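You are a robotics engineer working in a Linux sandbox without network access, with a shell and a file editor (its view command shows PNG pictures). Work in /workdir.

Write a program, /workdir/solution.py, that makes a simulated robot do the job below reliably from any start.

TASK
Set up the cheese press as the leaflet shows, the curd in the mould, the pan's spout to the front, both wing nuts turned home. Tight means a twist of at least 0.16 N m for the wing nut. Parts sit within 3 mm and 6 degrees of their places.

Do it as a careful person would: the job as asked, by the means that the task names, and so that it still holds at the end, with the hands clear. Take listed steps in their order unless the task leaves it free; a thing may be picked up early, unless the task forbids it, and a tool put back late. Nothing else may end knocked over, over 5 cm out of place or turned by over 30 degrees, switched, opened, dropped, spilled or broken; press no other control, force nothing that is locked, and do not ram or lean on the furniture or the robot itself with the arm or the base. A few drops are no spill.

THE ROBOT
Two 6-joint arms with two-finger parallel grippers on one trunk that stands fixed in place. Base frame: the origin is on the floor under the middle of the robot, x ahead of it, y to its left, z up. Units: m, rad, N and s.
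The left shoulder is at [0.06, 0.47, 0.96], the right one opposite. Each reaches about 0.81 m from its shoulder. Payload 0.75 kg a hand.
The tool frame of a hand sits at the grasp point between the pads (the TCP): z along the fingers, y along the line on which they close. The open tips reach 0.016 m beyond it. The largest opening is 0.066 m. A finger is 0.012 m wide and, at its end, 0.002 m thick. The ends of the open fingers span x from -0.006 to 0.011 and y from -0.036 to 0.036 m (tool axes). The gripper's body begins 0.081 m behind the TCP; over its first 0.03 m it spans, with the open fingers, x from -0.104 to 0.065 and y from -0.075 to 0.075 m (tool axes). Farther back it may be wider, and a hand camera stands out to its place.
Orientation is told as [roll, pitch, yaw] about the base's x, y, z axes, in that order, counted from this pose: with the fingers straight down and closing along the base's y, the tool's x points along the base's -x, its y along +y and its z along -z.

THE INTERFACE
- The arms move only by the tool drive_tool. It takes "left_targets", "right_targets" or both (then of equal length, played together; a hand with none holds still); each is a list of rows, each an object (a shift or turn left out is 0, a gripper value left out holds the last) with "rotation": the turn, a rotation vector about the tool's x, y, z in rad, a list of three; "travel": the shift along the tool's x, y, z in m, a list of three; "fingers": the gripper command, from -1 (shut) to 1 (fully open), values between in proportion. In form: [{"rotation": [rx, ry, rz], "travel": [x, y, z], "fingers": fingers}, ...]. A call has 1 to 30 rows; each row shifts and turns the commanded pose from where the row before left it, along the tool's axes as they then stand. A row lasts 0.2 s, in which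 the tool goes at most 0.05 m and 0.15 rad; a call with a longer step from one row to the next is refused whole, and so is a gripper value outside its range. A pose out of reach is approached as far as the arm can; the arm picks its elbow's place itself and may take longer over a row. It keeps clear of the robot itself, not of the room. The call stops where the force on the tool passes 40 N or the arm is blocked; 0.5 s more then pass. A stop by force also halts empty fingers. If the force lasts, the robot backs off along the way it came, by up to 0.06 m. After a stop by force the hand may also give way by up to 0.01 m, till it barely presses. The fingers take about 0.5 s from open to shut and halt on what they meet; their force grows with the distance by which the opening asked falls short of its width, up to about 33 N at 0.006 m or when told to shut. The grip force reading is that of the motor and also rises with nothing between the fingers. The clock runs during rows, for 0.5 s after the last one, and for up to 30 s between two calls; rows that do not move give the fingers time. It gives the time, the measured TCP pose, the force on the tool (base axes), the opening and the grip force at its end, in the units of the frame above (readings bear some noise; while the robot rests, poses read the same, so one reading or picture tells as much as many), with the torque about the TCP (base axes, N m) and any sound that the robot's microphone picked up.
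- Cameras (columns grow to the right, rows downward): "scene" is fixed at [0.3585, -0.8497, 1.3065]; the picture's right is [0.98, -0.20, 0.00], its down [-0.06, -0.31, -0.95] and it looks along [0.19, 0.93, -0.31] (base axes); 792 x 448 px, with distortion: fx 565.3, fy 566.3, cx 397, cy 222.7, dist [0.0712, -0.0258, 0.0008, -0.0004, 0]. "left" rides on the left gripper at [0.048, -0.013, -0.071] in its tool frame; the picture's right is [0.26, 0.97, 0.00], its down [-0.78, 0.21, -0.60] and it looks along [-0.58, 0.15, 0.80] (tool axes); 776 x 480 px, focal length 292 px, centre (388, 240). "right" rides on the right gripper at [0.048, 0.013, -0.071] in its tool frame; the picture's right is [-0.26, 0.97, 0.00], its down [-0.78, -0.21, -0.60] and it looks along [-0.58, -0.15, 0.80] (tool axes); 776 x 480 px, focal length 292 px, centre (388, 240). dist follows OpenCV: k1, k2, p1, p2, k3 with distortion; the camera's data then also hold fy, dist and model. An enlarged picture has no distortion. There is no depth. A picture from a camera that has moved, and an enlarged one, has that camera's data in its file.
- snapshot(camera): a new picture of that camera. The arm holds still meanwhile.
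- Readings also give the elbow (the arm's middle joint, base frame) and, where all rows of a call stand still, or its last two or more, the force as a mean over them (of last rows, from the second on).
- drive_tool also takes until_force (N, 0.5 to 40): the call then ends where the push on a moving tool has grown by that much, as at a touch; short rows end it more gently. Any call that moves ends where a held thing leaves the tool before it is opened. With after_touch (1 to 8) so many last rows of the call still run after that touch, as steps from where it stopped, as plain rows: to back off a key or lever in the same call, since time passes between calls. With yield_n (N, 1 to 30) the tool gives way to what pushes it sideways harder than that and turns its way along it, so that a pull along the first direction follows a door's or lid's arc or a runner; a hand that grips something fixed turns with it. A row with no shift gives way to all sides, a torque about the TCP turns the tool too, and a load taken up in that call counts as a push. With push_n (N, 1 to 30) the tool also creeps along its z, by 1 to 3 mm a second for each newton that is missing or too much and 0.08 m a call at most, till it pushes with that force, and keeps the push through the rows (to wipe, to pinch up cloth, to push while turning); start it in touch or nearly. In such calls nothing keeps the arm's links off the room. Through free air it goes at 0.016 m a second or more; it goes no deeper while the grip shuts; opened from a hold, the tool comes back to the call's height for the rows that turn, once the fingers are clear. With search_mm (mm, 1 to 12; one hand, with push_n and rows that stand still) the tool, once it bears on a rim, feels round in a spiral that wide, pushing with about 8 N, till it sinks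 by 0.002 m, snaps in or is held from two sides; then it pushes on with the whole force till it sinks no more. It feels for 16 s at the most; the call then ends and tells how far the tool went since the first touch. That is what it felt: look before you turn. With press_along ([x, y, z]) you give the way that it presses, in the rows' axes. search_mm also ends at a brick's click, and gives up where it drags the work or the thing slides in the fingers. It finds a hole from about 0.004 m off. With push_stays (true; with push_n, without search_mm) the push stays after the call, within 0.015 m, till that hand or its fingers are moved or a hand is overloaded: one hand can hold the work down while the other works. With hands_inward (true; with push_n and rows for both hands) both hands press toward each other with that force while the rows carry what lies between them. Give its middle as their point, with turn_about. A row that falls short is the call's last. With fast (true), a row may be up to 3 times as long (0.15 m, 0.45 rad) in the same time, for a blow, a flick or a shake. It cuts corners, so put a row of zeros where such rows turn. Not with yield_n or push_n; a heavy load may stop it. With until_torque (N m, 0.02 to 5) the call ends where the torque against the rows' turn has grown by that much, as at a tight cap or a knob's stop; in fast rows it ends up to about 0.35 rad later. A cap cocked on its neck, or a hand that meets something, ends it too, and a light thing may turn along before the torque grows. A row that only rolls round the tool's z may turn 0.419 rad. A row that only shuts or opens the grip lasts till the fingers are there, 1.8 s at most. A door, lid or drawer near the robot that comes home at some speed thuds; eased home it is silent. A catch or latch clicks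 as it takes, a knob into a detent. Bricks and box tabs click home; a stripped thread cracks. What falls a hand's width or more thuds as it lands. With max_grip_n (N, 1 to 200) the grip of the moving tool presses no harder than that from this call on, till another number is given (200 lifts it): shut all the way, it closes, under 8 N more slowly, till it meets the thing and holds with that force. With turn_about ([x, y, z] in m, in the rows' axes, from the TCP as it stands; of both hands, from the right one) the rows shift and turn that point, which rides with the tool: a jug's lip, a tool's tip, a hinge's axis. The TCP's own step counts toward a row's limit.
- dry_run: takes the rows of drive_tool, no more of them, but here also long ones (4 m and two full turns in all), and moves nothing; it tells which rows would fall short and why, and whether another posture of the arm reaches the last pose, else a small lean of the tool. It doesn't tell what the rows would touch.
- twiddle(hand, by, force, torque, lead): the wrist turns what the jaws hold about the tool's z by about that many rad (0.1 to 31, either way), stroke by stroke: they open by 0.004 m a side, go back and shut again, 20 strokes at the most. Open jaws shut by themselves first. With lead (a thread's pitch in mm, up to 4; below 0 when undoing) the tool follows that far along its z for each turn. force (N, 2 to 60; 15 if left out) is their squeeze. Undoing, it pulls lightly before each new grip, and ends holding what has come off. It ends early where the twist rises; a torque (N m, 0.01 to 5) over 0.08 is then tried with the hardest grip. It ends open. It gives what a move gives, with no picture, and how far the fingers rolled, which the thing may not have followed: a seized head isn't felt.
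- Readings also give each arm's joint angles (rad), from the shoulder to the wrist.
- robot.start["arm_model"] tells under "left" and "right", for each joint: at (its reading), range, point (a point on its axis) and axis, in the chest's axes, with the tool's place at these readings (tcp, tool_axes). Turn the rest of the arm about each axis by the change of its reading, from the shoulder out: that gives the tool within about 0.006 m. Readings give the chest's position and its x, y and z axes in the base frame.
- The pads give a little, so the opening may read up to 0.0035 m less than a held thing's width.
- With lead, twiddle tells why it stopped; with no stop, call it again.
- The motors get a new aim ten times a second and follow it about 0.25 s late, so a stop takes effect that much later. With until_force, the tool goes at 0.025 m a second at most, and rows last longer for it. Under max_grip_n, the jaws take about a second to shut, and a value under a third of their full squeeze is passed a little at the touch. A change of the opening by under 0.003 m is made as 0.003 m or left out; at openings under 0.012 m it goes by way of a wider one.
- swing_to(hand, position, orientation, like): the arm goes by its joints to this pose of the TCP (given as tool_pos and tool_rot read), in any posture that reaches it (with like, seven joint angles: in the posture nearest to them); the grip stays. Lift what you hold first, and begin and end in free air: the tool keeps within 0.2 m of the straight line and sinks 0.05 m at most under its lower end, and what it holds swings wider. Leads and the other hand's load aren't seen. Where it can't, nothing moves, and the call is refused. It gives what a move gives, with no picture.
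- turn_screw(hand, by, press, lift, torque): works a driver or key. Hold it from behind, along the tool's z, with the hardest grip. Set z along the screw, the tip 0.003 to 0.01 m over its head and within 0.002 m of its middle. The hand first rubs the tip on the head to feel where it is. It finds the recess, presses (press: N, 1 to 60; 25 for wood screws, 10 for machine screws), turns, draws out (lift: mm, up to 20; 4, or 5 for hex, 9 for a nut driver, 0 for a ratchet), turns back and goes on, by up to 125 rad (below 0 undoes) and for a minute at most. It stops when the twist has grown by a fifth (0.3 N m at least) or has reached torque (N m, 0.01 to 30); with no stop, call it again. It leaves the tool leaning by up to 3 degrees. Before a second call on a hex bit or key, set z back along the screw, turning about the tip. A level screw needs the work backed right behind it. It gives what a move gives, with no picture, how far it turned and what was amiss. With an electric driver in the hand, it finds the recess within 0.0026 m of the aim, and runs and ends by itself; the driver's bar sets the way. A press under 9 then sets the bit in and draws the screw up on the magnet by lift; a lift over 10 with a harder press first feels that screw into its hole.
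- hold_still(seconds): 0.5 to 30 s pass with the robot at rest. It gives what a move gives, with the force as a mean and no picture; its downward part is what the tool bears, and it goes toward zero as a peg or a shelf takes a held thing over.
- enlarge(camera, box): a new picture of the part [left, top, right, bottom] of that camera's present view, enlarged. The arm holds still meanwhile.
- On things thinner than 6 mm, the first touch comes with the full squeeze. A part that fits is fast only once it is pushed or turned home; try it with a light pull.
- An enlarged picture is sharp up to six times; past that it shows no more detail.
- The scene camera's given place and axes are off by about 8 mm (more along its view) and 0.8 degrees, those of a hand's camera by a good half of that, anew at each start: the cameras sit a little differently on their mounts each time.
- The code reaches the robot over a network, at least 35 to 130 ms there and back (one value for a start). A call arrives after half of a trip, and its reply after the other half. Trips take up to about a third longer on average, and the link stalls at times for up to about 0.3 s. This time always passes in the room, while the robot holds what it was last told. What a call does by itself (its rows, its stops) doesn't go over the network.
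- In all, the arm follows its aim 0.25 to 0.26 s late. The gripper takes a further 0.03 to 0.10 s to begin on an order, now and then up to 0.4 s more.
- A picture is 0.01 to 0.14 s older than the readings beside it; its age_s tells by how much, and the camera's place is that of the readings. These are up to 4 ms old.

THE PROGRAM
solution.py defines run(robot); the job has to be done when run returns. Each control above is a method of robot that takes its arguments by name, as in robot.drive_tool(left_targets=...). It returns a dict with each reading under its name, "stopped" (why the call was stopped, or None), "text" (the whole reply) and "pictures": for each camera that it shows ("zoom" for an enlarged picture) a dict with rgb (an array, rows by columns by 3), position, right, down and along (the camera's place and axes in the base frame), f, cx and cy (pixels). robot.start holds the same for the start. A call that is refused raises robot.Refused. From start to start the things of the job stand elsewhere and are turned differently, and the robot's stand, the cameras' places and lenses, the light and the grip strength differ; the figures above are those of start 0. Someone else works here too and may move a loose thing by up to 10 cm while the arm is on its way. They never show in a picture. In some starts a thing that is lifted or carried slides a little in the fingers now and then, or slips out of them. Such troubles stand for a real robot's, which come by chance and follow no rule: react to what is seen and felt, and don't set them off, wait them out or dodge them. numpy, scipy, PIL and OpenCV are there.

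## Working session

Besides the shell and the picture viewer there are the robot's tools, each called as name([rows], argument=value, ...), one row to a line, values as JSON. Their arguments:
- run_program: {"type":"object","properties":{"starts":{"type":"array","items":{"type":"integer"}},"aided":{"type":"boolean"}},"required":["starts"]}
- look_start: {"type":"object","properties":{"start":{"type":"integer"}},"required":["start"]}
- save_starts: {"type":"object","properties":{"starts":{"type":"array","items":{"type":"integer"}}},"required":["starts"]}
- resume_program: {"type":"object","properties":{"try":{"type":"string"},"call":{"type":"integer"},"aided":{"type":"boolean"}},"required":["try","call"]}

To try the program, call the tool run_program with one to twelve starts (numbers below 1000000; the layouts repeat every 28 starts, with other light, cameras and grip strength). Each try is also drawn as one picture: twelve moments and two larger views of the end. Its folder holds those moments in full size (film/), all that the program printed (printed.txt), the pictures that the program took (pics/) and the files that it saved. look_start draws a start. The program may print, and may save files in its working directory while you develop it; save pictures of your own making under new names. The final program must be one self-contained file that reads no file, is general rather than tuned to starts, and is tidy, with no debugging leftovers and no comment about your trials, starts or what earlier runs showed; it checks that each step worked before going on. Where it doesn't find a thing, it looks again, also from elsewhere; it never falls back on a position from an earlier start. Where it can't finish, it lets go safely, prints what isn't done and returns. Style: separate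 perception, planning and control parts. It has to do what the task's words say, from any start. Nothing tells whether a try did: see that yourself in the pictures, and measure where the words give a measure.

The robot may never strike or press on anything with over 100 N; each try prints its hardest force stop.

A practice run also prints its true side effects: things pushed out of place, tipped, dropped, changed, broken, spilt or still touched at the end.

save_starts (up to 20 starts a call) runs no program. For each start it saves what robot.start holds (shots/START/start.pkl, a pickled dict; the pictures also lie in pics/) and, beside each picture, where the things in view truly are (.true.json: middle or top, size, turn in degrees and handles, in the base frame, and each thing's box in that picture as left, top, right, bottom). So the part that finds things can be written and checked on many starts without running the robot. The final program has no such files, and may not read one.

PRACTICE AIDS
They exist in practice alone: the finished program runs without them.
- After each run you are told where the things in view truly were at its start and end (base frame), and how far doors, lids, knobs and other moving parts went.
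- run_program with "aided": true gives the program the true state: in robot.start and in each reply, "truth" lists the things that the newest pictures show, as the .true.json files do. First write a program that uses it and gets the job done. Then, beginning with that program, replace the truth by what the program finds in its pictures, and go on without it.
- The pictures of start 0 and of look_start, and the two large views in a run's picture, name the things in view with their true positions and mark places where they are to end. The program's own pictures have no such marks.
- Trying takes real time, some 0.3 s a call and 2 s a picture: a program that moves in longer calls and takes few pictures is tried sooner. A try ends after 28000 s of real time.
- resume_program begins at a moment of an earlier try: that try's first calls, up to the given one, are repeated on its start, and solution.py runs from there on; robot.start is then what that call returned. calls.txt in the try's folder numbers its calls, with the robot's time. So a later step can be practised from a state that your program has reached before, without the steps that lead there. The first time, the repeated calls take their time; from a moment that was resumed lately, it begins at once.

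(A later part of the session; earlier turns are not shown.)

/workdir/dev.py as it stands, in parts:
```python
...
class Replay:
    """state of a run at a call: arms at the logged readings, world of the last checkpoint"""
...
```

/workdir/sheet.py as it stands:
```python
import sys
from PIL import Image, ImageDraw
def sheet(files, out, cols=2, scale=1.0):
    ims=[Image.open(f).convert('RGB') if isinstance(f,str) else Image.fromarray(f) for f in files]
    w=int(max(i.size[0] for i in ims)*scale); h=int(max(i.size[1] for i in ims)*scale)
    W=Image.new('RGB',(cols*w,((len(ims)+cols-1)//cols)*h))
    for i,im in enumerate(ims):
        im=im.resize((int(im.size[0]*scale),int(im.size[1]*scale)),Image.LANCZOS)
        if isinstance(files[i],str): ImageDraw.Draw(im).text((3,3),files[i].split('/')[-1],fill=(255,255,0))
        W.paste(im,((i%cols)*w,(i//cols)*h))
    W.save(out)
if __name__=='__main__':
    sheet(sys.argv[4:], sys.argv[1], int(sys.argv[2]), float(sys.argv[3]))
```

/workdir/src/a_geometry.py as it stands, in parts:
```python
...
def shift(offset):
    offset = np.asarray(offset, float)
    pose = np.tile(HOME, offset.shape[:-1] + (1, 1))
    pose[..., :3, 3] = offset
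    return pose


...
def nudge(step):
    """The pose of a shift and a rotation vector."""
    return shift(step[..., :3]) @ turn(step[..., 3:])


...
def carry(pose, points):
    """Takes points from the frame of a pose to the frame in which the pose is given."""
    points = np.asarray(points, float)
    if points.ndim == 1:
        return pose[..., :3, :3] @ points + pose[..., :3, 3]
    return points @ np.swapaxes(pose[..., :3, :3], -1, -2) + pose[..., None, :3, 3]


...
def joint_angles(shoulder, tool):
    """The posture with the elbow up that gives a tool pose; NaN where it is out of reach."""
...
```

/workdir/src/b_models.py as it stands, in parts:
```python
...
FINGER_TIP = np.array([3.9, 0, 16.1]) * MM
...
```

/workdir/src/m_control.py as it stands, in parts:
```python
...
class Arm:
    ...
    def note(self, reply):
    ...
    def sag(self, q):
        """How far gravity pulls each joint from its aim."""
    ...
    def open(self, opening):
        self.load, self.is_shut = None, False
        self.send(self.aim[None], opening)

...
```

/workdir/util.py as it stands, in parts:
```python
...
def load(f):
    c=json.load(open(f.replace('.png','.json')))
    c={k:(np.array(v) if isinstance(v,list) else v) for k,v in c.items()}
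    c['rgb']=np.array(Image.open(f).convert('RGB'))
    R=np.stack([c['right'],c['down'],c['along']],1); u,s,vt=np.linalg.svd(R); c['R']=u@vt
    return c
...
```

```bash
cd /workdir && cat dev.py; cat src/tap.txt | head -150; cat mk.py; cat lg.py; cat t91.py; cat t90.py
```

```text
import json, glob, pickle, os, sys, time
from PIL import Image
for _f in sorted(glob.glob('/workdir/src/[a-z]_*.py')): exec(compile(open(_f).read(), _f, 'exec'))
np.set_printoptions(precision=2,suppress=True,linewidth=200)
from sheet import sheet
def picture(f):
    c=json.load(open(f.replace('.png','.json')))
    c={k:(np.array(v) if isinstance(v,list) else v) for k,v in c.items()}
    c['rgb']=np.array(Image.open(f).convert('RGB')); return c
def rawpose(c):
    T=shift(c['position']); u,s,vt=np.linalg.svd(np.stack([c['right'],c['down'],c['along']],1)); T[:3,:3]=u@vt; return T
def draw(view,bodies,scale=1,crop=None,step=None,col=(255,0,255),others=()):
    im=cv2.resize(view.rgb,None,fx=scale,fy=scale,interpolation=cv2.INTER_CUBIC)
    for i,(s,T) in enumerate(bodies):
        P,_=visible_edges(view,s,T,[b for j,b in enumerate(bodies) if j!=i]+list(others),step or s.radius/30)
        for u in (view.project(P)[0]+.5)*scale-.5: cv2.circle(im,(int(u[0]*16),int(u[1]*16)),12,col,-1,cv2.LINE_AA,4)
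    if crop is not None:
        x0,y0,x1,y1=(np.array(crop)*scale).astype(int); im=im[max(0,y0):y1,max(0,x0):x1]
    return im
def measure(make,par,views,poses,spread,reaches=(2,1,.6,.4,.4,.4),fixed=(),sig=3.0,tool_fit=True):
    """fit shape parameters (mm) and one pose per view"""
    par=dict(par); names=[k for k in par if k not in fixed]; poses=[p.copy() for p in poses]; p0=dict(par); tot=np.zeros((len(views),6))
    for reach in reaches:
        rows=[];nv=len(views)
        for i,v in enumerate(views):
            s=(make(i,**par)); T=poses[i]; eye=carry(invert(T),v.eye); step=s.radius/50
            P,D=s.edges(eye,step); Pw=carry(T,P); m=v.shows(Pw,[(s,T)]); piv=shift(carry(T,s.centre))
            tr=trace_edges(v,Pw[m],D[m]@T[:3,:3].T,piv,reach*MM)
            G=np.zeros((m.sum(),len(names)+6*nv)); G[:,len(names)+6*i:len(names)+6*i+6]=tr.gain
            for j,k in enumerate(names):
                for e in (1e-3,-1e-3,1e-4):
                    P2=make(i,**{**par,k:par[k]+e}).edges(eye,step)[0]
                    if P2.shape==P.shape and abs(P2-P).max()<1e-4: G[:,j]=(((P2-P)[m]@T[:3,:3].T)*tr.gain[:,:3]).sum(1)/e; break
                else: print('no jac',k)
            tr.gain=G; rows.append(vars(tr).values())
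        tr=EdgeTrace(*joined(rows)); sp=np.r_[[sig]*len(names),np.tile(spread,nv)]; st=np.zeros(len(sp))
        cur=np.r_[[par[k]-p0[k] for k in names],tot.ravel()]
        for tol in (3,2.5,2,1.5,1.2):
            o,t=matched_edges(tr,st,tol); W=tr.gain.T*t*.3
            H=W@tr.gain+np.diag(sp**-2.); st=np.linalg.solve(H,W@o-cur/sp**2)
        for j,k in enumerate(names): par[k]+=st[j]
        for i in range(nv):
            piv=shift(carry(poses[i],make(i,**par).centre)); d=st[len(names)+6*i:][:6]; tot[i]+=d; poses[i]=piv@nudge(d)@invert(piv)@poses[i]
    sd=np.sqrt(np.diag(np.linalg.inv(H)))
    print(' '.join(f'{k}={par[k]:.2f}({sd[j]:.2f})' for j,k in enumerate(names)),'support %.2f'%t.mean())
    return par,poses
class FakeRobot:
    def __init__(s,start): s.start=pickle.load(open(f'/workdir/shots/{start%28}/start.pkl','rb'))
def truth_of(start): return json.load(open(f'/workdir/shots/{start%28}/pics/000_scene.true.json'))['things']
def load_survey(run,n=16,cal=True):
    start=int(run.split('start')[-1]); rb=FakeRobot(start); arms={s:Arm(rb,s) for s in ('right','left')}
    fs=[f for f in sorted(glob.glob(f'/workdir/runs/{run}/pics/*.png')) if not f.split('/')[-1].startswith('000') and f[:-4].endswith(('left','right'))][:n]
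    shots=[Shot(picture(f),arms[f[:-4].split('_')[-1]]) for f in fs]
    cf=f'/workdir/runs/{run}/cal.pkl'; h=None
    if cal:
        if not os.path.exists(cf):
            for a in arms.values(): calibrate_camera(a,[s for s in shots if s.arm is a])
            for s in shots: s.calibrate()
            h=calibrate_joints(list(arms.values()),shots)[0]
            pickle.dump((h,{k:(a.offsets,a.mount) for k,a in arms.items()}),open(cf,'wb'))
        h,c=pickle.load(open(cf,'rb'))
        for k,a in arms.items(): a.offsets,a.mount=c[k]
        for s in shots: s.calibrate()
    return arms,shots,h
def true_pose(t,height=None):
    """pose with origin at the foot, for upright things"""
    return shift([*t['centre'][:2],t['foot_top_z'][0]])@turn(Z,t['yaw']*DEG)
def measure_shared(make,par,groups,spread,reaches=(2,1,.6,.4,.4,.4),fixed=(),sig=3.0,jit=(3e-4,3e-4,3e-4,1e-3,1e-3,1e-3)):
    """groups: [(views,pose)]; one pose for each group"""
    par=dict(par); names=[k for k in par if k not in fixed]; poses=[g[1].copy() for g in groups]; p0=dict(par); nv=len(groups); tot=np.zeros((nv,6))
    for reach in reaches:
        rows=[]; s=make(**par); step=s.radius/40
        for i,(views,_) in enumerate(groups):
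          for v in views:
            T=poses[i]; eye=carry(invert(T),v.eye)
            P,D=s.edges(eye,step); Pw=carry(T,P); m=v.shows(Pw,[(s,T)]); piv=shift(carry(T,s.centre))
            if m.sum()<10: continue
            tr=trace_edges(v,Pw[m],D[m]@T[:3,:3].T,piv,reach*MM)
            G=np.zeros((m.sum(),len(names)+6*nv)); G[:,len(names)+6*i:len(names)+6*i+6]=tr.gain
            for j,k in enumerate(names):
                for e in (1e-3,-1e-3,1e-4):
                    P2=make(**{**par,k:par[k]+e}).edges(eye,step)[0]
                    if P2.shape==P.shape and abs(P2-P).max()<1e-4: G[:,j]=(((P2-P)[m]@T[:3,:3].T)*tr.gain[:,:3]).sum(1)/e; break
            tr.gain=G; rows.append(vars(tr).values())
        tr=EdgeTrace(*joined(rows)); sp=np.r_[[sig]*len(names),np.tile(spread,nv)]; st=np.zeros(len(sp))
        cur=np.r_[[par[k]-p0[k] for k in names],tot.ravel()]
        for tol in (3,2.5,2,1.5,1.2):
            o,t=matched_edges(tr,st,tol); W=tr.gain.T*t*.3
            H=W@tr.gain+np.diag(sp**-2.); st=np.linalg.solve(H,W@o-cur/sp**2)
        for j,k in enumerate(names): par[k]+=st[j]
        for i in range(nv):
            piv=shift(carry(poses[i],s.centre)); d=st[len(names)+6*i:][:6]; tot[i]+=d; poses[i]=piv@nudge(d)@invert(piv)@poses[i]
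    sd=np.sqrt(np.diag(np.linalg.inv(H)))
    print(' '.join(f'{k}={par[k]:.2f}({sd[j]:.2f})' for j,k in enumerate(names)),'support %.2f'%t.mean())
    return par,poses
KIND={'press base':'base','drip pan':'pan','draining grid':'grid','cheese mould':'mould','wrapped curd':'curd','follower disc':'follower','pusher block':'pusher','pressure bar':'bar','press spring':'spring','spring washer':'washer','wing nut':'nut','press parts board':'board','dairy board':'board'}
def survey_run(s): return ('010' if s<6 else '013' if s<17 else '019')+'_start%d'%s
def all_truth(s):
    T={}
    for c in ('scene','left','right'):
        f=f'/workdir/shots/{s%28}/pics/000_{c}.true.json'
        if os.path.exists(f):
            for t in json.load(open(f))['things']:
                if t['name'] in KIND: T[(t['name'],tuple(t['centre']))]=t
    return list(T.values())
KINDS={k.name:k for k in (BASE,PAN,GRID,MOULD,CURD,FOLLOWER,PUSHER,BAR,SPRING,WASHER,NUT,BOARD)}
SHAPES={n:k.shape for n,k in KINDS.items()}

def load_world(s):
    h,things,fx,bd,fr,sd=pickle.load(open('/workdir/old/w%d.pkl'%s,'rb')); W=World(h); W.things=[Thing(KINDS[n],T) for n,T in things]
    W.fixtures=[(RESTS,fx),(STAKES,fx)]; W.backdrop=bd; W.front=fr; W.side=sd; W.chart=Chart(*WORKPLACE,Survey.CELL); return W
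class Replay:
    """state of a run at a call: arms at the logged readings, world of the last checkpoint"""
    def __init__(s,run,call):
        s.run=run; s.log=pickle.load(open(f"/workdir/runs/{run}/log.pkl","rb")); start=int(run.split('start')[-1])
        n=max(k for k in (int(f.split('_')[-1][:-4]) for f in glob.glob(f'/workdir/runs/{run}/state_*.pkl')) if k<=call)
        d=pickle.load(open(f'/workdir/runs/{run}/state_{n}.pkl','rb')); rb=FakeRobot(start); s.arms=[Arm(rb,k) for k in ('right','left')]
        for a,(o,m) in zip(s.arms,d['cal']): a.offsets,a.mount=o,m
        W=s.world=World(d['h']); W.things=[Thing(KINDS[n],T) for n,T in d['things']]; W.fixtures=[(RESTS,d['fx']),(STAKES,d['fx'])]; W.front,W.side=d['front'],d['side']
        W.chart=Chart(*WORKPLACE,Survey.CELL); sh=W.chart.spots.shape[:2]; f=np.unpackbits(d['bd'])[:sh[0]*sh[1]].reshape(sh)
        W.backdrop=(distance_transform_edt(1-f)-distance_transform_edt(f))*W.chart.cell; W.seated={STEPS[i]:W.things[j] for i,j in d['seated']}
        first=int(open(f'/workdir/runs/{run}/log.txt').readline()[1:].split()[0]); s.first=first-2 if first>8 else 0
        s.at(call)
    def at(s,call):
        for e in s.log:
            if e['n']+s.first<=call and 'left_tool_pos' in e:
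                for a in s.arms: a.note(e)
    def shot(s,call):
        s.at(call); calls=[e for e in s.log if e['name'] in ('enlarge','snapshot')]
        fs=sorted((f for f in glob.glob(f'/workdir/runs/{s.run}/pics/*.png') if not f.split('/')[-1].startswith('000')),key=lambda f:int(f.split('/')[-1].split('_')[0]))[-len(calls):]
        i=next(i for i,e in enumerate(calls) if e['n']+s.first==call); e=calls[i]
        sh=Shot(picture(fs[i]),s.arms[e['kw']['camera']=='left']); sh.truth=e.get('truth'); sh.file=fs[i]; return sh


# ---- development only ----
import pickle as _pk, time as _tm, traceback as _tb
class Tap:
    def __init__(s, robot):
        s._r = robot; s.start = robot.start; s.Refused = robot.Refused; s.log = []; s.last = robot.start; s.truth = {}; s._see(robot.start)
    def _see(s, r):
        if r.get("truth"): s.truth_now = r["truth"]
    def __getattr__(s, name):
        f = getattr(s._r, name)
        def g(**kw):
            t = _tm.time(); r = f(**kw); s._see(r)
            e = {k: v for k, v in r.items() if k != "pictures"}
            e["pictures"] = {c: {k: v for k, v in p.items() if k != "rgb"} for c, p in r.get("pictures", {}).items()}
            e.update(n=len(s.log) + 1, name=name, kw=kw, real=_tm.time() - t, wall=t); s.log.append(e)
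            if "time_s" in r: s.last = r
            return r
        return g
    def save(s): _pk.dump(s.log, open("log.pkl", "wb"))
np.set_printoptions(precision=2, suppress=True, linewidth=200)
"""mk.py final | full | exp/x.py s1 s2 ... | exp/x.py RUN:call"""
import sys, glob, pickle, zlib, base64, os, numpy as np, json, py_compile
src=''.join(open(f).read() for f in sorted(glob.glob('/workdir/src/[a-z]_*.py')))
a=sys.argv[1:]
if a[0]!='final':
    states={}
    if len(a)>1 and ':' in a[1]:
        states=dict(resume=[])
        for x in a[1:]:
            r,c=x.split(':'); lg=pickle.load(open(f'/workdir/runs/{r}/log.pkl','rb')); first=int(open(f'/workdir/runs/{r}/log.txt').readline()[1:].split()[0]); first=first-2 if first>8 else 0
            e=next(e for e in lg if e['n']+first==int(c))
            states['resume'].append((np.r_[e['left_tool_pos'],e['right_tool_pos'],e['time_s']/1000],int(c),pickle.load(open(f'/workdir/runs/{r}/state_{c}.pkl','rb'))))
    else:
        for s in map(int,a[1:]):
            run=('010' if s<6 else '013' if s<17 else '019')+'_start%d'%s
            h,things,fx,bd,fr,sd=pickle.load(open('/workdir/old/w%d.pkl'%s,'rb')); c=pickle.load(open(f'/workdir/runs/{run}/cal.pkl','rb'))[1]
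            key=tuple(pickle.load(open(f'/workdir/shots/{s}/start.pkl','rb'))['pictures']['scene']['position'])
            states[key]=dict(cal=[c['right'],c['left']],h=h,things=things,fx=fx,front=fr,side=sd,bd=np.packbits(bd<0),seated=[])
    src+=open('/workdir/src/tap.txt').read()+"STATES = %r\n"%base64.b64encode(zlib.compress(pickle.dumps(states)))
    src+="TRACE_METHODS = 'get_to_know find_again find_front take put_down drag place_base insert fit set_aside turn_home look_round hand_over centre_curd align slide shed withdraw'.split(); MARKS = ('fit', 'place_base', 'turn_home', 'find_front', 'withdraw')\n"
    src+=open('/workdir/exp/harness.txt').read()
    if a[0]!='full': src+=open(a[0]).read()
open('/workdir/solution.py','w').write(src); py_compile.compile('/workdir/solution.py',doraise=True); print(src.count('\n'),'lines')
"""lg.py RUN [from [to]] [-a]: compact log"""
import sys,re
a=[x for x in sys.argv[1:] if x[0]!='-']; ALL='-a' in sys.argv; BRIEF='-b' in sys.argv
lo=int(a[1]) if len(a)>1 else 0; hi=int(a[2]) if len(a)>2 else 1e9
prev=None
for l in open('/workdir/runs/%s/log.txt'%a[0]):
    m=re.match(r'#(\d+) t(\d+) r(\d+) +(.*)',l)
    if not m: continue
    n,t,r,x=int(m[1]),m[2],m[3],m[4]
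    if not lo<=n<=hi: continue
    x=re.sub(r'\[ +','[',re.sub(r' +',' ',x)); x=re.sub(r'(\d)\.([ \]])',r'\1\2',x)
    f=re.match(r'fit(\d+) (\w*) (\w+) v(\d+) sup (\S+) d \[(.*?)\] \[(.*?)\]',x)
    if f:
        d=[float(v) for v in f[6].split()]; ro=[float(v) for v in f[7].split()]
        if BRIEF or not (ALL or float(f[5])<.4 or max(map(abs,d))>2.2 or max(map(abs,ro))>3): continue
        x='f%s %s %s %s %s | %s'%(f[1],f[2][:1],f[3],f[5][1:],' '.join('%.1f'%v for v in d),' '.join('%.0f'%v for v in ro))
        print(' ',x); continue
    if x.startswith(('settle','plan_transfer','shut','plan_pull')) and not ALL: continue
    if x.startswith('checkpoint'): continue
    if x.startswith('!!'):
        if x[-30:]==prev: continue
        prev=x[-30:]
    else: prev=None
    if BRIEF and x.startswith(('take','insert','drag','put_down','lettering')): continue
    print('#%d t%s r%s'%(n,t,r),x[:130])
exec(open('dev.py').read())
run,a,b,name=sys.argv[1],int(sys.argv[2]),int(sys.argv[3]),sys.argv[4]
R=Replay(run,a); prev=None
for e in R.log:
    n=e['n']+R.first
    if a<=n<=b:
        for arm in R.arms:
            if 'left_tool_pos' in e: arm.note(e)
        side='left' if 'left' in str(e['kw'])[:30] else 'right'; arm=R.arms[side=='left']
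        T=[('%s t%s'%((np.array(t['centre'])*1e3).round(),t.get('tilt'))) for t in e.get('truth') or [] if name in t['name']]
        print(n,e['name'][:5],side[0],'t%.0f'%e.get('time_s',0),'tip',(carry(arm.tool,FINGER_TIP)*1e3).round(1),'w%.0f'%(arm.opening*1e3),'F',arm.force,*T,e.get('sound') or '',(e.get('stopped') or '')[:60])
import os; os.environ['OMP_NUM_THREADS']='1'; os.environ['OPENBLAS_NUM_THREADS']='1'
exec(open('dev.py').read()); cv2.setNumThreads(1)
run,a,b,kind=sys.argv[1],int(sys.argv[2]),int(sys.argv[3]),KINDS[sys.argv[4]]
R=Replay(run,a); W=R.world
shots=[R.shot(e['n']+R.first) for e in R.log if e['name'] in('enlarge','snapshot') and a<=e['n']+R.first<=b]
th=min(W.all(kind),key=lambda t:norm(t.centre[:2]-np.array(eval(sys.argv[5])))); print(th.centre, len(shots))
true=[t for s in shots for t in s.truth or [] if KIND.get(t['name'])==kind.name]; true=min(true,key=lambda t:norm(t['centre']-th.centre)); print(true['centre'],true.get('tilt'))
W2=W.without(th); S=Survey(shots,W.height)
for sc,pose in sorted(S.guesses(kind),key=lambda g:-g[0])[:14]:
    g=Thing(kind,pose); ok=W2.has_room_for(g); d=norm(g.centre[:2]-true['centre'][:2])
    print('%.2f'%sc,g.centre,'room',ok,'d %.0f'%(d*1e3),end=' ')
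    if d<.03: t,s=measure_afresh(W2,shots,kind,pose); print('->',t.centre,'%.2f'%s,W2.has_room_for(t),end='')
    print()
ims=[]
for s in best_views(shots,np.array(true['centre']),3):
    ims.append(cv2.circle(s.rgb[...,::-1].copy(),tuple(s.project(np.array(true['centre']))[0].astype(int)),25,(255,0,255),1))
cv2.imwrite('/tmp/s.jpg',cv2.resize(np.hstack(ims),None,fx=.7,fy=.7))
```

```bash
cd /workdir && cat exp/harness.txt; cat src/b_models.py; ls exp runs | tail -80 | tr '\n' ' '
```

```text
# ---- dev harness ----
import base64 as _b64, zlib as _zl, sys as _sys, os as _os
KINDS = {k.name: k for k in (BASE, PAN, GRID, MOULD, CURD, FOLLOWER, PUSHER, BAR, SPRING, WASHER, NUT, BOARD)}
TRUE_NAME = {'base': 'press base', 'pan': 'drip pan', 'grid': 'draining grid', 'mould': 'cheese mould', 'curd': 'wrapped curd', 'follower': 'follower disc', 'pusher': 'pusher block', 'bar': 'pressure bar', 'spring': 'press spring', 'washer': 'spring washer', 'nut': 'wing nut'}
class D: robot = None; first = 0; n = 0; depth = 0; t0 = _tm.time(); worker = None; draw = True
def L(*a):
    with open('log.txt', 'a') as f: print('#%d t%.0f r%.0f' % (D.first + len(D.robot.log), D.robot.last.get('time_s', 0), _tm.time() - D.t0), ' ' * D.depth, *a, file=f)
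def pack(w):
    W = w.world
    return dict(cal=[(a.offsets, a.mount) for a in w.arms], h=W.height, things=[(t.kind.name, t.pose) for t in W.things], fx=W.fixtures[0][1], front=W.front, side=W.side,
                bd=np.packbits(W.backdrop < 0), seated=[(STEPS.index(s), W.things.index(t)) for s, t in W.seated.items()])
def unpack(w, d):
    for a, (o, m) in zip(w.arms, d['cal']): a.offsets, a.mount = o, m
    W = w.world = World(d['h']); W.things = [Thing(KINDS[n], T) for n, T in d['things']]; W.fixtures = [(RESTS, d['fx']), (STAKES, d['fx'])]; W.front, W.side = d['front'], d['side']
    W.chart = Chart(*WORKPLACE, Survey.CELL); sh = W.chart.spots.shape[:2]; f = np.unpackbits(d['bd'])[:sh[0] * sh[1]].reshape(sh)
    W.backdrop = (distance_transform_edt(1 - f) - distance_transform_edt(f)) * W.chart.cell
    W.seated = {STEPS[i]: W.things[j] for i, j in d['seated']}
def checkpoint(tag):
    w = D.worker
    if w.world is None or w.world.backdrop is None or any(a.load for a in w.arms): return
    n = D.first + max([0] + [e['n'] for e in D.robot.log if e['name'] in ('drive_tool', 'swing_to')])
    _pk.dump(pack(w), open('state_%d.pkl' % n, 'wb')); L('checkpoint', n, tag)
def _name(shape): return next((k.name for k in KINDS.values() if k.shape is shape), 'press' if isinstance(shape, Shape) else 'fingers')
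_fit0, _seek0 = fit_pose, seek_pose
def fit_pose(*a, **k): return _logged(_fit0, *a, **k)
def seek_pose(*a, **k): return _logged(_seek0, *a, **k)
def _logged(_fit, views, shape, pose, spread, reaches, pivot=None, others=()):
    new, support = _fit(views, shape, pose, spread, reaches, pivot, others)
    caller = _sys._getframe(2).f_code.co_name
    if caller == 'seek_pose': return new, support
    if caller not in ('measure_afresh', 'calibrate_camera'):
        D.n += 1; c = place_of(pivot) if pivot is not None and caller != 'measure_load' else carry(pose, shape.centre)
        L('fit%d' % D.n, caller[8:], _name(shape), 'v%d sup %.2f' % (len(views), support), 'd', (carry(new @ invert(pose), c) - c) * 1e3, (pose[:3, :3] @ difference(pose, new)[3:] / DEG).round(1))
        if D.draw:
            v = views[-1]; im = v.rgb[..., ::-1].copy()
            for u in v.project(visible_edges(v, shape, new, others, None)[0])[0]: cv2.circle(im, (int(u[0] * 16), int(u[1] * 16)), 16, (255, 0, 255), -1, cv2.LINE_AA, 4)
            cv2.putText(im, '%d %s %s %.2f' % (D.n, caller[8:], _name(shape), support), (5, 30), 0, 1, (0, 255, 255), 2)
            cv2.imwrite('fit%03d.jpg' % D.n, im, [cv2.IMWRITE_JPEG_QUALITY, 70])
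    return new, support
def _say(x):
    if isinstance(x, Thing): return '%s%s t%d' % (x.kind.name, (x.centre * 1e3).round(), slant(x.pose) / DEG)
    if isinstance(x, Step): return 'step%d:%s' % (STEPS.index(x), x.kind.name)
    if isinstance(x, Arm): return x.side
    if isinstance(x, Insertion): return '%s %s off %s' % (x.arm.side, x.part.kind.name, (x.off_by(0).mean(0) * 1e3).round(1))
    if isinstance(x, Pull): return '<%s rod %d %s>' % (x.arm.side, x.rod * 1e3, (x.travel[:2] * 1e3).round())
    if isinstance(x, Kind): return x.name
    if isinstance(x, Visit):
        T = x.spot.pose @ x.grip.tool
        return '<%s lean %d az %d at %s c%.1f%s>' % (x.arm.side, math.copysign(180 - slant(T) / DEG, -T[2, 0]), heading(T, 1) / DEG - 90, (place_of(x.spot.pose) * 1e3).round(), x.cost, ' FINAL' if x.spot.final else ' AIR' if x.spot.giver else '')
    if isinstance(x, (list, tuple)) and len(x) < 7: return '[' + ' '.join(map(_say, x)) + ']'
    if isinstance(x, np.ndarray): return '%s y%.0f' % ((place_of(x) * 1e3).round(), heading(x) / DEG) if x.shape == (4, 4) else str(x) if x.size < 7 else ''
    return '%.3g' % x if isinstance(x, (float, int)) else ''
def _traced(f, mark=False):
    def g(*a, **k):
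        if mark: checkpoint(f.__name__ + ' ' + ' '.join(map(_say, a)))
        planning = f.__name__.startswith('plan') or f.__name__ == 'lettering'
        if not planning: L(f.__name__, *map(_say, a))
        D.depth += 1; t = _tm.time()
        try: r = f(*a, **k)
        except Trouble as e: L('!!', f.__name__, type(e).__name__, e); raise
        except Exception: L('!! CRASH', _tb.format_exc()); raise
        finally: D.depth -= 1
        if planning: L(f.__name__, '->', _say(r), '%.0fs' % (_tm.time() - t))
        return r
    return g
for _n in TRACE_METHODS:
    if hasattr(Worker, _n): setattr(Worker, _n, _traced(getattr(Worker, _n), _n in MARKS))
for _n in 'run check_seat'.split(): setattr(Insertion, _n, _traced(getattr(Insertion, _n)))
for _n in 'plan_transfer plan_workplace plan_pull plan_strokes lettering'.split(): globals()[_n] = _traced(globals()[_n])
for _n in 'run_down tighten reach'.split(): setattr(Turning, _n, _traced(getattr(Turning, _n)))
_stroke, _tswing = Turning.stroke, Turning.swing
def _tsw(s, *a, **k):
    try: _tswing(s, *a, **k)
    finally:
        if 'until_torque' in k: D.note = 'w%.1f Mz %.2f %s %s' % (s.strokes.arm.opening * 1e3, s.strokes.arm.moment[2], (D.robot.last.get('stopped') or '')[10:62].replace(' hand): the', ''), D.robot.last.get('sound') or '')
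def _st(s, *a):
    kind = 'WING' if s.by_wings() else 'hub'; r = _stroke(s, *a)
    t = min(truth(NUT), key=lambda t: norm(np.array(t['centre']) - s.nut.centre), default=None); b = truth(BASE)
    L('STROKE', kind, a[-1], '%.0f/%.0f h%.1f y%.0f' % (r[0] / DEG, r[1] / DEG, s.height * 1e3, heading(s.nut.pose) / DEG), t and b and 'TRUE z%.0f y%.0f b%.0f' % ((t['foot_top_z'][0] - b[0]['foot_top_z'][0]) * 1e3, t['yaw'], b[0]['yaw']), D.note)
    return r
Turning.stroke, Turning.swing = _st, _tsw
_settle = Arm.settle
def _s(a, tool, *r):
    n = len(D.robot.log); _settle(a, tool, *r); L('settle', len(D.robot.log) - n, (place_of(a.tool) - place_of(tool)) * 1e3)
Arm.settle = _s
def tpart(thing):
    t = min(truth(thing.kind), key=lambda t: norm(np.array(t['centre']) - thing.centre), default=None); b = truth(BASE)
    if b: D.base = b[0]
    b = getattr(D, 'base', None)
    if not t or not b: return ''
    d = (np.array(t['centre']) - b['centre']) * [1, 1, 0]; x = turn(Z, b['yaw'] * DEG)[:3, 0]
    if thing.kind in (SPRING, WASHER, NUT): d -= x * ROD_X * np.sign(d @ x)
    return 'TRUE (%.0f %.0f) z%.0f t%s y%.0f' % (d[0] * 1e3, d[1] * 1e3, (t['foot_top_z'][0] - b['foot_top_z'][0]) * 1e3, t.get('tilt'), wrap(t['yaw'] - b['yaw'], 180))
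_line = Insertion.line_up
def _l(s, aside): _line(s, aside); L('HOVER', (s.off_by(0).mean(0)[:2] * 1e3).round(1), tpart(s.part))
Insertion.line_up = _l
_feel = Arm.feel_down
def _f(a):
    t, p = D.robot.last['time_s'], place_of(a.tool); _feel(a); L('FEEL %.0fs' % (D.robot.last['time_s'] - t), ((place_of(a.tool) - p) * 1e3).round(1))
Arm.feel_down = _f
_shut = Arm.shut
def _h(a, *r, **k): _shut(a, *r, **k); L('shut -> %.1f' % (a.opening * 1e3), 'F', a.force)
Arm.shut = _h
_winit = Worker.__init__
def _wi(w, robot): _winit(w, robot); D.worker = w
Worker.__init__ = _wi
def truth(kind): return [t for t in getattr(D.robot, 'truth_now', []) if t['name'] == TRUE_NAME[kind.name]]
_final_run = globals().get('run')
def run(robot):
    D.robot = robot = Tap(robot)
    try:
        states = _pk.loads(_zl.decompress(_b64.b64decode(STATES)))
        if 'resume' in states:
            e = robot.start; _, D.first, st = min(states['resume'], key=lambda s: norm(s[0] - np.r_[e['left_tool_pos'], e['right_tool_pos'], e['time_s'] / 1000]))
            w = Worker(robot); unpack(w, st)
            for a in w.arms: a.swing(a.q)
            main(w)
        elif states:
            s = min(states, key=lambda k: norm(np.array(k) - robot.start['pictures']['scene']['position']))
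            w = Worker(robot); unpack(w, states[s])
            for a in w.arms:
                a.swing(np.r_[a.q[0], a.q[1] - 0.3, a.q[2:4], 1.9, a.q[5]]); a.go([PARKED * a.mirror])
            main(w)
        else: _final_run(robot)
    except Exception:
        print(''.join(_tb.format_exc().splitlines(True)[-8:])); L(_tb.format_exc())
    L('end'); robot.save()


# ---- The hand, in the tool frame --------------------------------------------------------

FULL_OPENING = 0.066
PICTURE_SIZE, FOCAL_LENGTH = np.array([776, 480]), 292.0
CAMERA_MOUNT = {"left": nudge(np.array([0.04806, -0.01282, -0.07036, -0.54401, -0.4187, 1.26392])),
                "right": nudge(np.array([0.04806, 0.01274, -0.07101, -0.44755, -0.5824, 1.75929]))}
FINGER_TIP = np.array([3.9, 0, 16.1]) * MM

# A finger's corners as (x, distance out from the jaw, z).
FINGER_BLADE = ([(x, out, 16.1) for x in (-1.1, 8.9) for out in (0, 2)]
                + [(x, out, -40) for x in (-21.3, 19.6) for out in (5.6, 26.2)])
FINGER_ROOT = [(x, out, z) for x, z in ((-21, -38), (19, -38), (-28, -62), (31, -52), (22, -84), (-26, -84))
               for out in (5, 33)]
FINGER_EDGES = np.array([[(8.59, 2.05, 16.1), (18.04, 21.88, -30)], [(8.9, 0, 16.1), (17.53, 5.05, -30)],
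                         [(-1.12, 0, 16.06), (-21.27, 5.52, -40)], [(8.9, 0, 16.1), (-1.12, 0, 16.06)],
                         [(2.35, 1.88, -1.25), (7.74, 5.05, -30)], [(2.35, 1.88, -1.25), (-11.16, 5.52, -40)]])
HAND_BODY = [box((-30, 28), (-75, 75), (-110, -81)), box((-105, -45), (-23, 23), (-132, -81)),
             box((42, 65), (-26, 26), (-100, -72)), box((-45, 30), (-30, 30), (-200, -110))]
FOREARM_BODY = Shape(box((-40, 40), (-45, 45), (-40, 330)))
HAND_CORNERS = np.concatenate([solid.corners for solid in HAND_BODY])


def both_fingers(corners, opening):
    return [(np.array(corners) + [0, opening / MM / 2, 0]) * [1, side, 1] for side in (1, -1)]


@functools.lru_cache(64)
def fingers_shape(opening):
    return Shape(*[Hull(corners) for piece in (FINGER_BLADE, FINGER_ROOT) for corners in both_fingers(piece, opening)])


def hand_shape(opening):
    return Shape(*fingers_shape(opening).solids, *HAND_BODY)


class FingerEdges:
    """The sharp edges of the open fingers, which the hand's camera always sees."""
    centre, radius, is_round = np.array([0, 0, -0.01]), 0.04, False

    def __init__(self, opening):
        self.lines = np.concatenate(both_fingers(FINGER_EDGES, opening)) * MM

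    def edges(self, _eye, step):
        return along_lines(self.lines[:, 0], self.lines[:, 1], step)

    @staticmethod
    def entry(_eye, rays):
        return np.full(len(rays), np.inf)


# ---- The parts; each stands on the origin of its frame ----------------------------------

ROD_X, ROD_TOP, BAR_TOP, COIL_PITCH = 0.095, 0.235, 0.1715, 0.00535
WING = [(8, 2.7), (17.9, 8.1), (23, 18.3), (22.5, 21.1), (18.8, 24.2), (15.5, 23.9), (8, 15)]

PLINTH, PLINTH_ROOM = slab(240, 160, 2, 28, 12), Shape(slab(280, 200, -10, 60, 30))
PLINTH_RIM = along_lines(*PLINTH.ends[(PLINTH.ends[..., 2] < 3 * MM).all(1)].swapaxes(0, 1), 8 * MM)[0] + 5 * MM * Z
RODS = [Lathe([(0, 0), (7.2, 0), (7.2, 6.5), (3.8, 6.5), (3.8, 206), (3, 207), (0, 207)], (x, 0, 28)) for x in (-95, 95)]
PEGS = [Lathe([(0, 0), (3.5, 0), (3.5, 7), (1.5, 9.5), (0, 9.5)], (x, y, 28)) for x in (-45.7, 45.7) for y in (-45.7, 45.7)]
RESTS = Shape(*[box((-18, 18), (y - 8, y + 8), (10, 18)) for y in (-20, -85)])
STAKES = Shape(*[Lathe([(0, 0), (3.5, 0), (3.5, 16), (0, 16)], (0, y, 10)) for y in (50, 110)])
UPRIGHT, ON_ITS_SIDE, UPSIDE_DOWN = turn(X, np.array([0, 90, 180]) * DEG)


@dataclass(eq=False)
class Kind:
    """A kind of thing. Its shape repeats after a turn by the period (0: round), and if reversible, upside down."""
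    name: str
    material: str
    shape: Shape
    period: float = 0.0
    reversible: bool = False
    rests: tuple = (UPRIGHT,)


BASE = Kind("base", "wood", Shape(PLINTH, *RODS, *PEGS), math.pi)
PAN = Kind("pan", "pale", Shape(
    Lathe([(0, 0), (60, 0), (60, 18), (57.4, 18), (56.4, 17), (56.4, 3.5), (0, 3.5)]),
    box((-9, -7), (-88, -59), (1.5, 14.4)), box((7, 9), (-88, -59), (1.5, 14.4)), box((-7, 7), (-88, -59), (1.5, 4))),
    2 * math.pi)
GRID = Kind("grid", "green", Shape(
    Lathe([(0, 0), (55.6, 0), (55.6, 5), (45.1, 5), (45.1, 11), (42.8, 11), (40.8, 8.8), (40.8, 5), (0, 5)]),
    box((49, 53), (-10, 10), (5, 34))), 2 * math.pi)
MOULD = Kind("mould", "pale", Shape(Lathe([(36.4, 0), (40.1, 0), (40.1, 75), (37.7, 75), (36.4, 74)])),
             rests=(UPRIGHT, ON_ITS_SIDE))
CURD = Kind("curd", "curd", Shape(Lathe([(0, 0), (29, 0), (32, 4), (32, 51), (28, 55), (0, 55)])), reversible=True,
            rests=(UPRIGHT, ON_ITS_SIDE))
FOLLOWER = Kind("follower", "blue", Shape(Lathe([(0, 0), (35.8, 0), (35.8, 10), (9, 10), (9, 26), (7, 28), (0, 28)])))
PUSHER = Kind("pusher", "wood", Shape(
    Lathe([(11, 0), (18, 0), (18, 50), (6, 50), (6, 62), (4, 64), (0, 64), (0, 21), (9.7, 21), (9.7, 1.5)])),
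    rests=(UPRIGHT, ON_ITS_SIDE))
BAR = Kind("bar", "wood", Shape(slab(232, 36, 0, 20, 6), holes=[(5, -95, 0, 20), (5, 95, 0, 20), (6.5, 0, 0, 20)]),
           math.pi, reversible=True)
SPRING = Kind("spring", "coil", Shape(Lathe([(6.3, 0.4), (8.7, 0.4), (8.7, 39.6), (6.3, 39.6)])), reversible=True,
              rests=(UPRIGHT, ON_ITS_SIDE))
WASHER = Kind("washer", "dark", Shape(Lathe([(5.3, 0), (14, 0), (14, 5), (5.3, 5), (4.55, 4.2), (4.55, 0.8)])), reversible=True)
NUT = Kind("nut", "brass", Shape(Lathe([(4.3, 0), (10, 0), (10, 14), (4.3, 14), (3.7, 13.4), (3.7, 0.6)]),
                                 *[Hull([(side * x, y, z) for x, z in WING for y in (-2, 2)]) for side in (-1, 1)]),
           math.pi, rests=(UPRIGHT, ON_ITS_SIDE))
BOARD = Kind("board", "board", Shape(slab(270, 320, 0, 10, 15)), math.pi)


def squeezed_curd(jaws, opening):
    """The curd's shape between jaws that close along a direction."""
    points = CURD.shape.skin(8 * MM)
    return Shape(Hull((points - np.outer(points @ jaws, jaws) * (1 - opening / 2 / CURD.shape.high[0])) / MM))
019_start22 019_start23 019_start24 019_start25 019_start26 019_start27 020_start1 020_start2 020_start3 020_start4 020_start5 020_start6 021_start3 021_start5 021_start6 021_start9 022_start3 022_start5 022_start6 022_start9 023_start3 023_start5 023_start6 023_start9 024_start0 024_start10 024_start12 024_start3 024_start6 024_start9 025_start0 025_start10 025_start12 025_start15 025_start21 025_start3 025_start6 025_start9 026_start0 026_start12 026_start3 027_start0 028_start0 029_start0 030_start0 031_start0 032_start0 032_start1 032_start10 032_start11 032_start2 032_start3 032_start4 032_start5 032_start6 032_start7 032_start8 032_start9 033_start12 033_start13 033_start14 033_start15 033_start16 033_start17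 033_start18 033_start19 033_start20 033_start21 033_start22 033_start23 034_start12 034_start13 034_start14 034_start15 034_start16 034_start17 034_start18 034_start19 034_start20 034_start21 
```

```bash
cd /workdir && python3 lg.py 034_start16 755 800 -a | cut -c1-170; python3 t91.py 034_start16 764 780 "wing nut" | cut -c1-200
```

```text
#755 t1317 r3359 settle 1 [0.66 0.08 0.83]
#756 t1318 r3361 shut -> 17.8 F [-2 6.7 -0.1]
  f259 n nut .64 0.1 0.3 -0.7 | 0 -0 -0
#761 t1322 r3371 STROKE hub 0.14 2/91 h217.0 y159 TRUE z218 y-20 b19 w18.0 Mz -0.22 row 3 (left torque grew by the amount as 
#761 t1322 r3371 tighten 
#761 t1322 r3371 plan_strokes -> 0s
#761 t1322 r3371 reach 
  f260 n nut .78 0.0 0.5 -0.3 | -0 -0 1
  f261 n nut .79 0.1 0.2 -0.2 | -0 -0 -1
  f262 n nut .81 0.2 0.0 0.3 | -0 -0 -0
#774 t1342 r3397 settle 4 [-0.35 2.31 7.17]
#775 t1343 r3398 shut -> 0.0 F [3.6 5.7 1.7]
#775 t1343 r3398 !! tighten Trouble the nut was not gripped
#776 t1344 r3400 turn_home step11:nut
  f263 s press .48 -3.2 -0.6 0.1 | 0 0 0
#780 t1354 r3415 plan_strokes -> 0s
#780 t1354 r3415 reach 
  f264 n nut .69 -0.2 -0.2 0.2 | -0 -0 1
  f265 n nut .74 -0.1 0.1 0.5 | -0 -0 0
  f266 n nut .57 -0.3 -0.2 -0.0 | 0 -0 0
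  f267 n press .69 -0.2 -0.3 -0.1 | 0 -0 0
  f268 n nut .62 -0.6 -0.3 0.1 | 0 -0 -1
  f269 n nut .62 -0.4 0.0 0.2 | 0 -0 -1
#787 t1365 r3430 run_down 
#788 t1366 r3432 settle 1 [0.78 0.14 -0.93]
#789 t1368 r3435 shut -> 17.8 F [0.9 -3.8 0.2]
  f270 n nut .63 -0.2 -0.0 -0.1 | 0 -0 -0
#794 t1372 r3445 STROKE hub 0.14 2/89 h217.4 y157 TRUE z218 y-22 b19 w18.0 Mz -0.26 row 3 (left torque grew by the amount as 
#794 t1372 r3445 tighten 
#794 t1372 r3445 plan_strokes -> 0s
#794 t1372 r3445 reach 
  f271 n nut .76 -0.0 0.4 -0.8 | -0 -0 1
764 drive l t1329 tip [ 201.2  499.  1154.1] w61 F [ 2.2 -0.4  4. ] [ 326.   96. 1145.] t0 [ 505.  159. 1153.] t0  
765 drive r t1333 tip [ 304.8   70.6 1172. ] w60 F [-0.2 -1.9  2.3] [ 326.   96. 1145.] t0 [ 505.  159. 1153.] t0  
766 enlar r t0 tip [ 304.8   70.6 1172. ] w60 F [-0.2 -1.9  2.3] [ 326.   96. 1145.] t0 [ 505.  159. 1153.] t0  
767 drive r t1335 tip [ 330.4  102.  1155.4] w60 F [ -4.3 -10.7  -4.4] [ 326.   96. 1145.] t0 [ 505.  159. 1153.] t0  
768 enlar r t0 tip [ 330.4  102.  1155.4] w60 F [ -4.3 -10.7  -4.4] [ 326.   96. 1145.] t0 [ 505.  159. 1153.] t0  
769 drive r t1338 tip [ 331.   103.4 1155. ] w60 F [-3.4 -8.3 -3. ] [ 326.   96. 1145.] t0 [ 505.  159. 1153.] t0  
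770 enlar r t0 tip [ 331.   103.4 1155. ] w60 F [-3.4 -8.3 -3. ] [ 326.   96. 1145.] t0 [ 505.  159. 1153.] t0  
771 drive r t1339 tip [ 329.8  104.4 1155.2] w60 F [4.7 8.1 1.9] [ 326.   96. 1145.] t0 [ 505.  159. 1153.] t0  
772 drive r t1340 tip [ 329.7  104.4 1155.6] w60 F [3.3 7.5 0.2] [ 326.   96. 1145.] t0 [ 505.  159. 1153.] t0  
773 drive r t1341 tip [ 330.2  102.5 1157.7] w60 F [ 7.3 12.1  3.3] [ 326.   96. 1145.] t0 [ 505.  159. 1153.] t0  
774 drive r t1342 tip [ 328.5  103.1 1157.6] w60 F [ 5.  10.8  3.5] [ 326.   96. 1145.] t0 [ 505.  159. 1153.] t0  
775 drive r t1343 tip [ 328.9  101.9 1161.8] w0 F [3.6 5.7 1.7] [ 326.   96. 1145.] t0 [ 505.  159. 1153.] t0  
776 drive r t1344 tip [ 328.2  101.9 1163.2] w66 F [4.5 9.1 3.8] [ 326.   96. 1145.] t0 [ 505.  159. 1153.] t0  
777 drive r t1349 tip [ 203.9 -495.1 1157.1] w66 F [3.6 1.1 4.2] [ 326.   96. 1145.] t0 [ 505.  159. 1153.] t0  
778 drive l t1352 tip [ 333.2  115.2 1236.4] w61 F [-2.6  7.5 -6. ] [ 326.   96. 1145.] t0 [ 505.  159. 1153.] t0  
779 drive l t1354 tip [ 333.2  115.2 1236.4] w66 F [ 0.  -1.6  0.9] [ 326.   96. 1145.] t0 [ 505.  159. 1153.] t0  
780 enlar l t0 tip [ 333.2  115.2 1236.4] w66 F [ 0.  -1.6  0.9] [ 326.   96. 1145.] t0 [ 505.  159. 1153.] t0  
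```

```bash
cd /workdir && cat > t92.py <<'EOF'
exec(open('dev.py').read())
run,a,b,side=sys.argv[1],int(sys.argv[2]),int(sys.argv[3]),sys.argv[4]
R=Replay(run,a); arm=R.arms[side=='left']; cmd=None
np.set_printoptions(precision=1,suppress=True,linewidth=200)
for e in R.log:
    n=e['n']+R.first; kw=e['kw']
    if e['name']=='swing_to' and kw['hand']==side:
        cmd=shift(kw['position'])@arm.FINGERS_DOWN; cmd[:3,:3]=Rotation.from_euler('xyz',kw['orientation']).as_matrix()@cmd[:3,:3]
    elif e['name']=='drive_tool' and side+'_targets' in kw and cmd is not None:
        for r in kw[side+'_targets']: cmd=cmd@nudge(np.r_[r['travel'],r.get('rotation',[0,0,0])])
    else: continue
    arm.note(e)
    if a<=n<=b:
        qa=joint_angles(arm.shoulder,cmd)
        print(n,e['name'][:5],'t%.1f'%e['time_s'],len(kw.get(side+'_targets',[])),'q',(arm.reading).round(3).tolist(),'aim-read mrad',(qa-arm.reading)*1e3,'sag',-arm.sag(arm.q)*1e3,'tip',(carry(arm.tool,FINGER_TIP)*1e3).round(1),'F',arm.force, (e.get('stopped') or '')[:50])
EOF
python3 t92.py 034_start16 760 780 right; python3 - <<'EOF'
import pickle
lg=pickle.load(open('/workdir/runs/034_start16/log.pkl','rb'))
for e in lg:
    if 767<=e['n']<=776 and e['name']=='drive_tool': print(e['n'], e['right_joint angles'], e['text'][:0], [k for k in e['kw']])
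print(lg[772]['text'][:900])
EOF
```

```text
765 drive t1333.4 20 q [1.29, 0.176, 1.332, -0.676, 0.628, 0.708] aim-read mrad [ -2.2 -13.2  18.6  -8.8 -13.4  10.9] sag [ -0.  -15.9  -9.6  -3.5  -2.6   0. ] tip [ 304.8   70.6 1172. ] F [-0.2 -1.9  2.3] 
767 drive t1335.4 6 q [1.253, 0.311, 1.194, -0.622, 0.605, 0.651] aim-read mrad [ -0.7 -11.1   9.1 -21.7 -15.8  21.3] sag [ -0.  -17.8  -9.6  -3.1  -2.7  -0. ] tip [ 330.4  102.  1155.4] F [ -4.3 -10.7  -4.4] 
769 drive t1337.5 7 q [1.105, 0.287, 1.23, 0.21, 0.5, -0.277] aim-read mrad [  0.1 -17.   17.2   1.7 -18.1  -1.3] sag [ -0.  -17.6  -9.7   1.2  -3.3   0. ] tip [ 331.   103.4 1155. ] F [-3.4 -8.3 -3. ] 
771 drive t1338.6 2 q [1.113, 0.287, 1.231, 0.174, 0.493, -0.239] aim-read mrad [  0.8 -44.6  31.3  11.3 -22.4  -8.9] sag [ -0.  -17.6  -9.7   1.   -3.4   0. ] tip [ 329.8  104.4 1155.2] F [4.7 8.1 1.9] 
772 drive t1339.6 2 q [1.112, 0.286, 1.232, 0.184, 0.492, -0.248] aim-read mrad [ -4.3 -47.3  33.7   6.8 -24.4  -7.1] sag [ -0.  -17.6  -9.7   1.   -3.4   0. ] tip [ 329.7  104.4 1155.6] F [3.3 7.5 0.2] 
773 drive t1340.8 2 q [1.109, 0.279, 1.238, 0.188, 0.487, -0.254] aim-read mrad [ -2.2 -43.4  30.3   3.2 -23.1  -1.6] sag [ -0.  -17.5  -9.7   1.   -3.4   0. ] tip [ 330.2  102.5 1157.7] F [ 7.3 12.1  3.3] 
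774 drive t1341.8 2 q [1.115, 0.278, 1.241, 0.173, 0.485, -0.241] aim-read mrad [ -1.2 -44.4  31.   14.7 -23.4  -9.6] sag [ -0.  -17.5  -9.7   1.   -3.4   0. ] tip [ 328.5  103.1 1157.6] F [ 5.  10.8  3.5] 
775 drive t1343.0 1 q [1.113, 0.273, 1.239, 0.175, 0.485, -0.239] aim-read mrad [  0.5 -39.1  32.9  13.2 -24.  -11.7] sag [ -0.  -17.4  -9.7   1.   -3.4   0. ] tip [ 328.9  101.9 1161.8] F [3.6 5.7 1.7] 
776 drive t1344.2 1 q [1.114, 0.271, 1.24, 0.179, 0.483, -0.243] aim-read mrad [  0.1 -37.   32.2   8.4 -21.8  -7.7] sag [ -0.  -17.4  -9.7   1.   -3.4   0. ] tip [ 328.2  101.9 1163.2] F [4.5 9.1 3.8] 
777 drive t1348.9 20 q [-0.162, -0.786, 1.835, -0.032, 1.801, 0.017] aim-read mrad [-25.7 -14.1  20.   -3.3  -9.7 -21.9] sag [-0.   0.7 -7.8  0.  -1.1 -0. ] tip [ 203.9 -495.1 1157.1] F [3.6 1.1 4.2] 
767 [1.253, 0.311, 0.0, 1.196, -0.623, 0.604, 0.651]  ['right_targets']
769 [1.105, 0.286, 0.0, 1.23, 0.206, 0.499, -0.274]  ['right_targets']
771 [1.114, 0.286, 0.0, 1.23, 0.175, 0.494, -0.241]  ['right_targets']
772 [1.112, 0.286, 0.0, 1.232, 0.182, 0.494, -0.248]  ['right_targets']
773 [1.11, 0.279, 0.0, 1.237, 0.185, 0.489, -0.253]  ['right_targets']
774 [1.114, 0.279, 0.0, 1.239, 0.176, 0.487, -0.246]  ['right_targets']
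775 [1.112, 0.272, 0.0, 1.239, 0.176, 0.485, -0.241]  ['right_targets', 'max_grip_n']
776 [1.114, 0.271, 0.0, 1.239, 0.176, 0.483, -0.241]  ['right_targets']
time_s: 1340.8
left_tool_pos: [0.1982, 0.492, 1.1665]
left_tool_rot: [-0.035, -0.272, 0.19]
left_force: [1.9, 0.7, 1.9]
left_moment: [0.1, -0.1, 0.02]
left_width: 0.0614
left_finger_force: 0.0
left_joint angles: [-0.222, -0.805, 0.0, 1.861, 0.045, 1.815, -0.021]
left_elbow: [-0.11, 0.4319, 1.2112]
right_tool_pos: [0.3207, 0.0935, 1.1655]
right_tool_rot: [-0.105, -1.143, 1.321]
right_force: [7.3, 12.1, 3.3]
right_moment: [-0.19, 0.15, 0.03]
right_width: 0.06
right_finger_force: 0.0
right_joint angles: [1.11, 0.279, 0.0, 1.237, 0.185, 0.489, -0.253]
right_elbow: [0.1218, -0.3452, 1.2321]
right joints allow a turn about the tool's z of: [3.316, -2.793]
chest position: [0.0001, 0.0, 0.96]
chest axes: [[1.0, 0.0, 0.0], [0.0, 1.0, 0.0], [0.0, 0.0, 1.0]]
```

```bash
cd /workdir && cat > t93.py <<'EOF'
exec(open('dev.py').read())
run,a,b,side=sys.argv[1],int(sys.argv[2]),int(sys.argv[3]),sys.argv[4]
R=Replay(run,max(a,60)); arm=R.arms[side=='left']; cmd=None; prev=None
np.set_printoptions(precision=0,suppress=True,linewidth=200)
for e in R.log:
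    n=e['n']+R.first; kw=e['kw']; mine=True
    if e['name']=='swing_to' and kw['hand']==side:
        cmd=shift(kw['position'])@arm.FINGERS_DOWN; cmd[:3,:3]=Rotation.from_euler('xyz',kw['orientation']).as_matrix()@cmd[:3,:3]
    elif e['name']=='drive_tool' and side+'_targets' in kw and cmd is not None:
        for r in kw[side+'_targets']: cmd=cmd@nudge(np.r_[r['travel'],r.get('rotation',[0,0,0])])
    elif 'left_tool_pos' not in e or cmd is None: continue
    else: mine=False
    arm.note(e)
    d=(joint_angles(arm.shoulder,cmd)-arm.reading+arm.sag(arm.q))*1e3
    if a<=n<=b and (prev is None or abs(d-prev).max()>(float(sys.argv[5]) if mine else 2) or e.get('stopped') or e['name']=='swing_to'):
        print(n,e['name'][:5],'mine' if mine else 'OTHER',d,[k for k in kw if 'targets' not in k][:2] if e['name']!='swing_to' else '',(e.get('stopped') or '')[:50])
    prev=d
EOF
python3 t93.py 034_start16 400 780 right 25
```

```text
434 drive OTHER [-2.  0.  1. -3. -1. -3.] ['push_n', 'search_mm'] stopped in row 3 (left hand): it sank and bears ag
435 swing OTHER [-2.  0.  1. -3. -1. -3.]  
444 drive mine [ -4. -19.  16.   1.  -3.   4.] [] 
457 drive mine [ -4. -32.  42.   4. -24.  -6.] [] 
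471 drive mine [-5. 10.  8. -6.  1.  2.] [] 
489 drive mine [  2. -18.  17.   3.  -2.   0.] [] 
532 drive mine [ -4. -22.   8.   0.  -4.  -5.] [] 
534 drive mine [ 2. 10. -2. -0. -8.  2.] [] 
535 drive mine [ -2. -22.  21.   1. -12.   0.] [] 
540 drive mine [ 3. 13. -5. -4.  1.  4.] [] 
543 drive mine [  2. -23.  27.  -5. -13.  10.] [] 
545 drive mine [-5.  9. -2.  2.  3.  3.] [] 
560 drive mine [ 2. 13.  6.  1.  3. -1.] ['fast'] 
563 drive mine [  3. -23.  16.  -1.  -3.   6.] [] 
565 drive mine [-4.  7. 22.  5. -8.  4.] [] 
569 drive mine [-26. -16.  20.   9.   0. -28.] [] 
570 drive OTHER [-11. -13.  16.  -3.  -0. -10.] ['fast'] 
575 drive OTHER [-13. -13.  15.  -2.  -1. -13.] [] 
576 drive OTHER [-15. -13.  15.  -1.  -1. -16.] ['max_grip_n'] 
589 drive OTHER [-13. -12.  13.  -2.  -2. -13.] [] 
691 drive OTHER [-12. -10.  12.  -2.  -2. -11.] ['fast'] 
757 drive OTHER [-12. -10.  12.  -2.  -2. -11.] ['until_torque'] stopped in row 3 (left hand): the torque grew by t
759 swing OTHER [-12. -10.  12.  -2.  -2. -11.]  
771 drive mine [  1. -27.  41.  10. -19.  -9.] [] 
777 drive mine [-26. -15.  28.  -3.  -9. -22.] ['fast'] 
778 drive OTHER [-21. -14.  23.  -4.  -9. -20.] ['fast'] 
```

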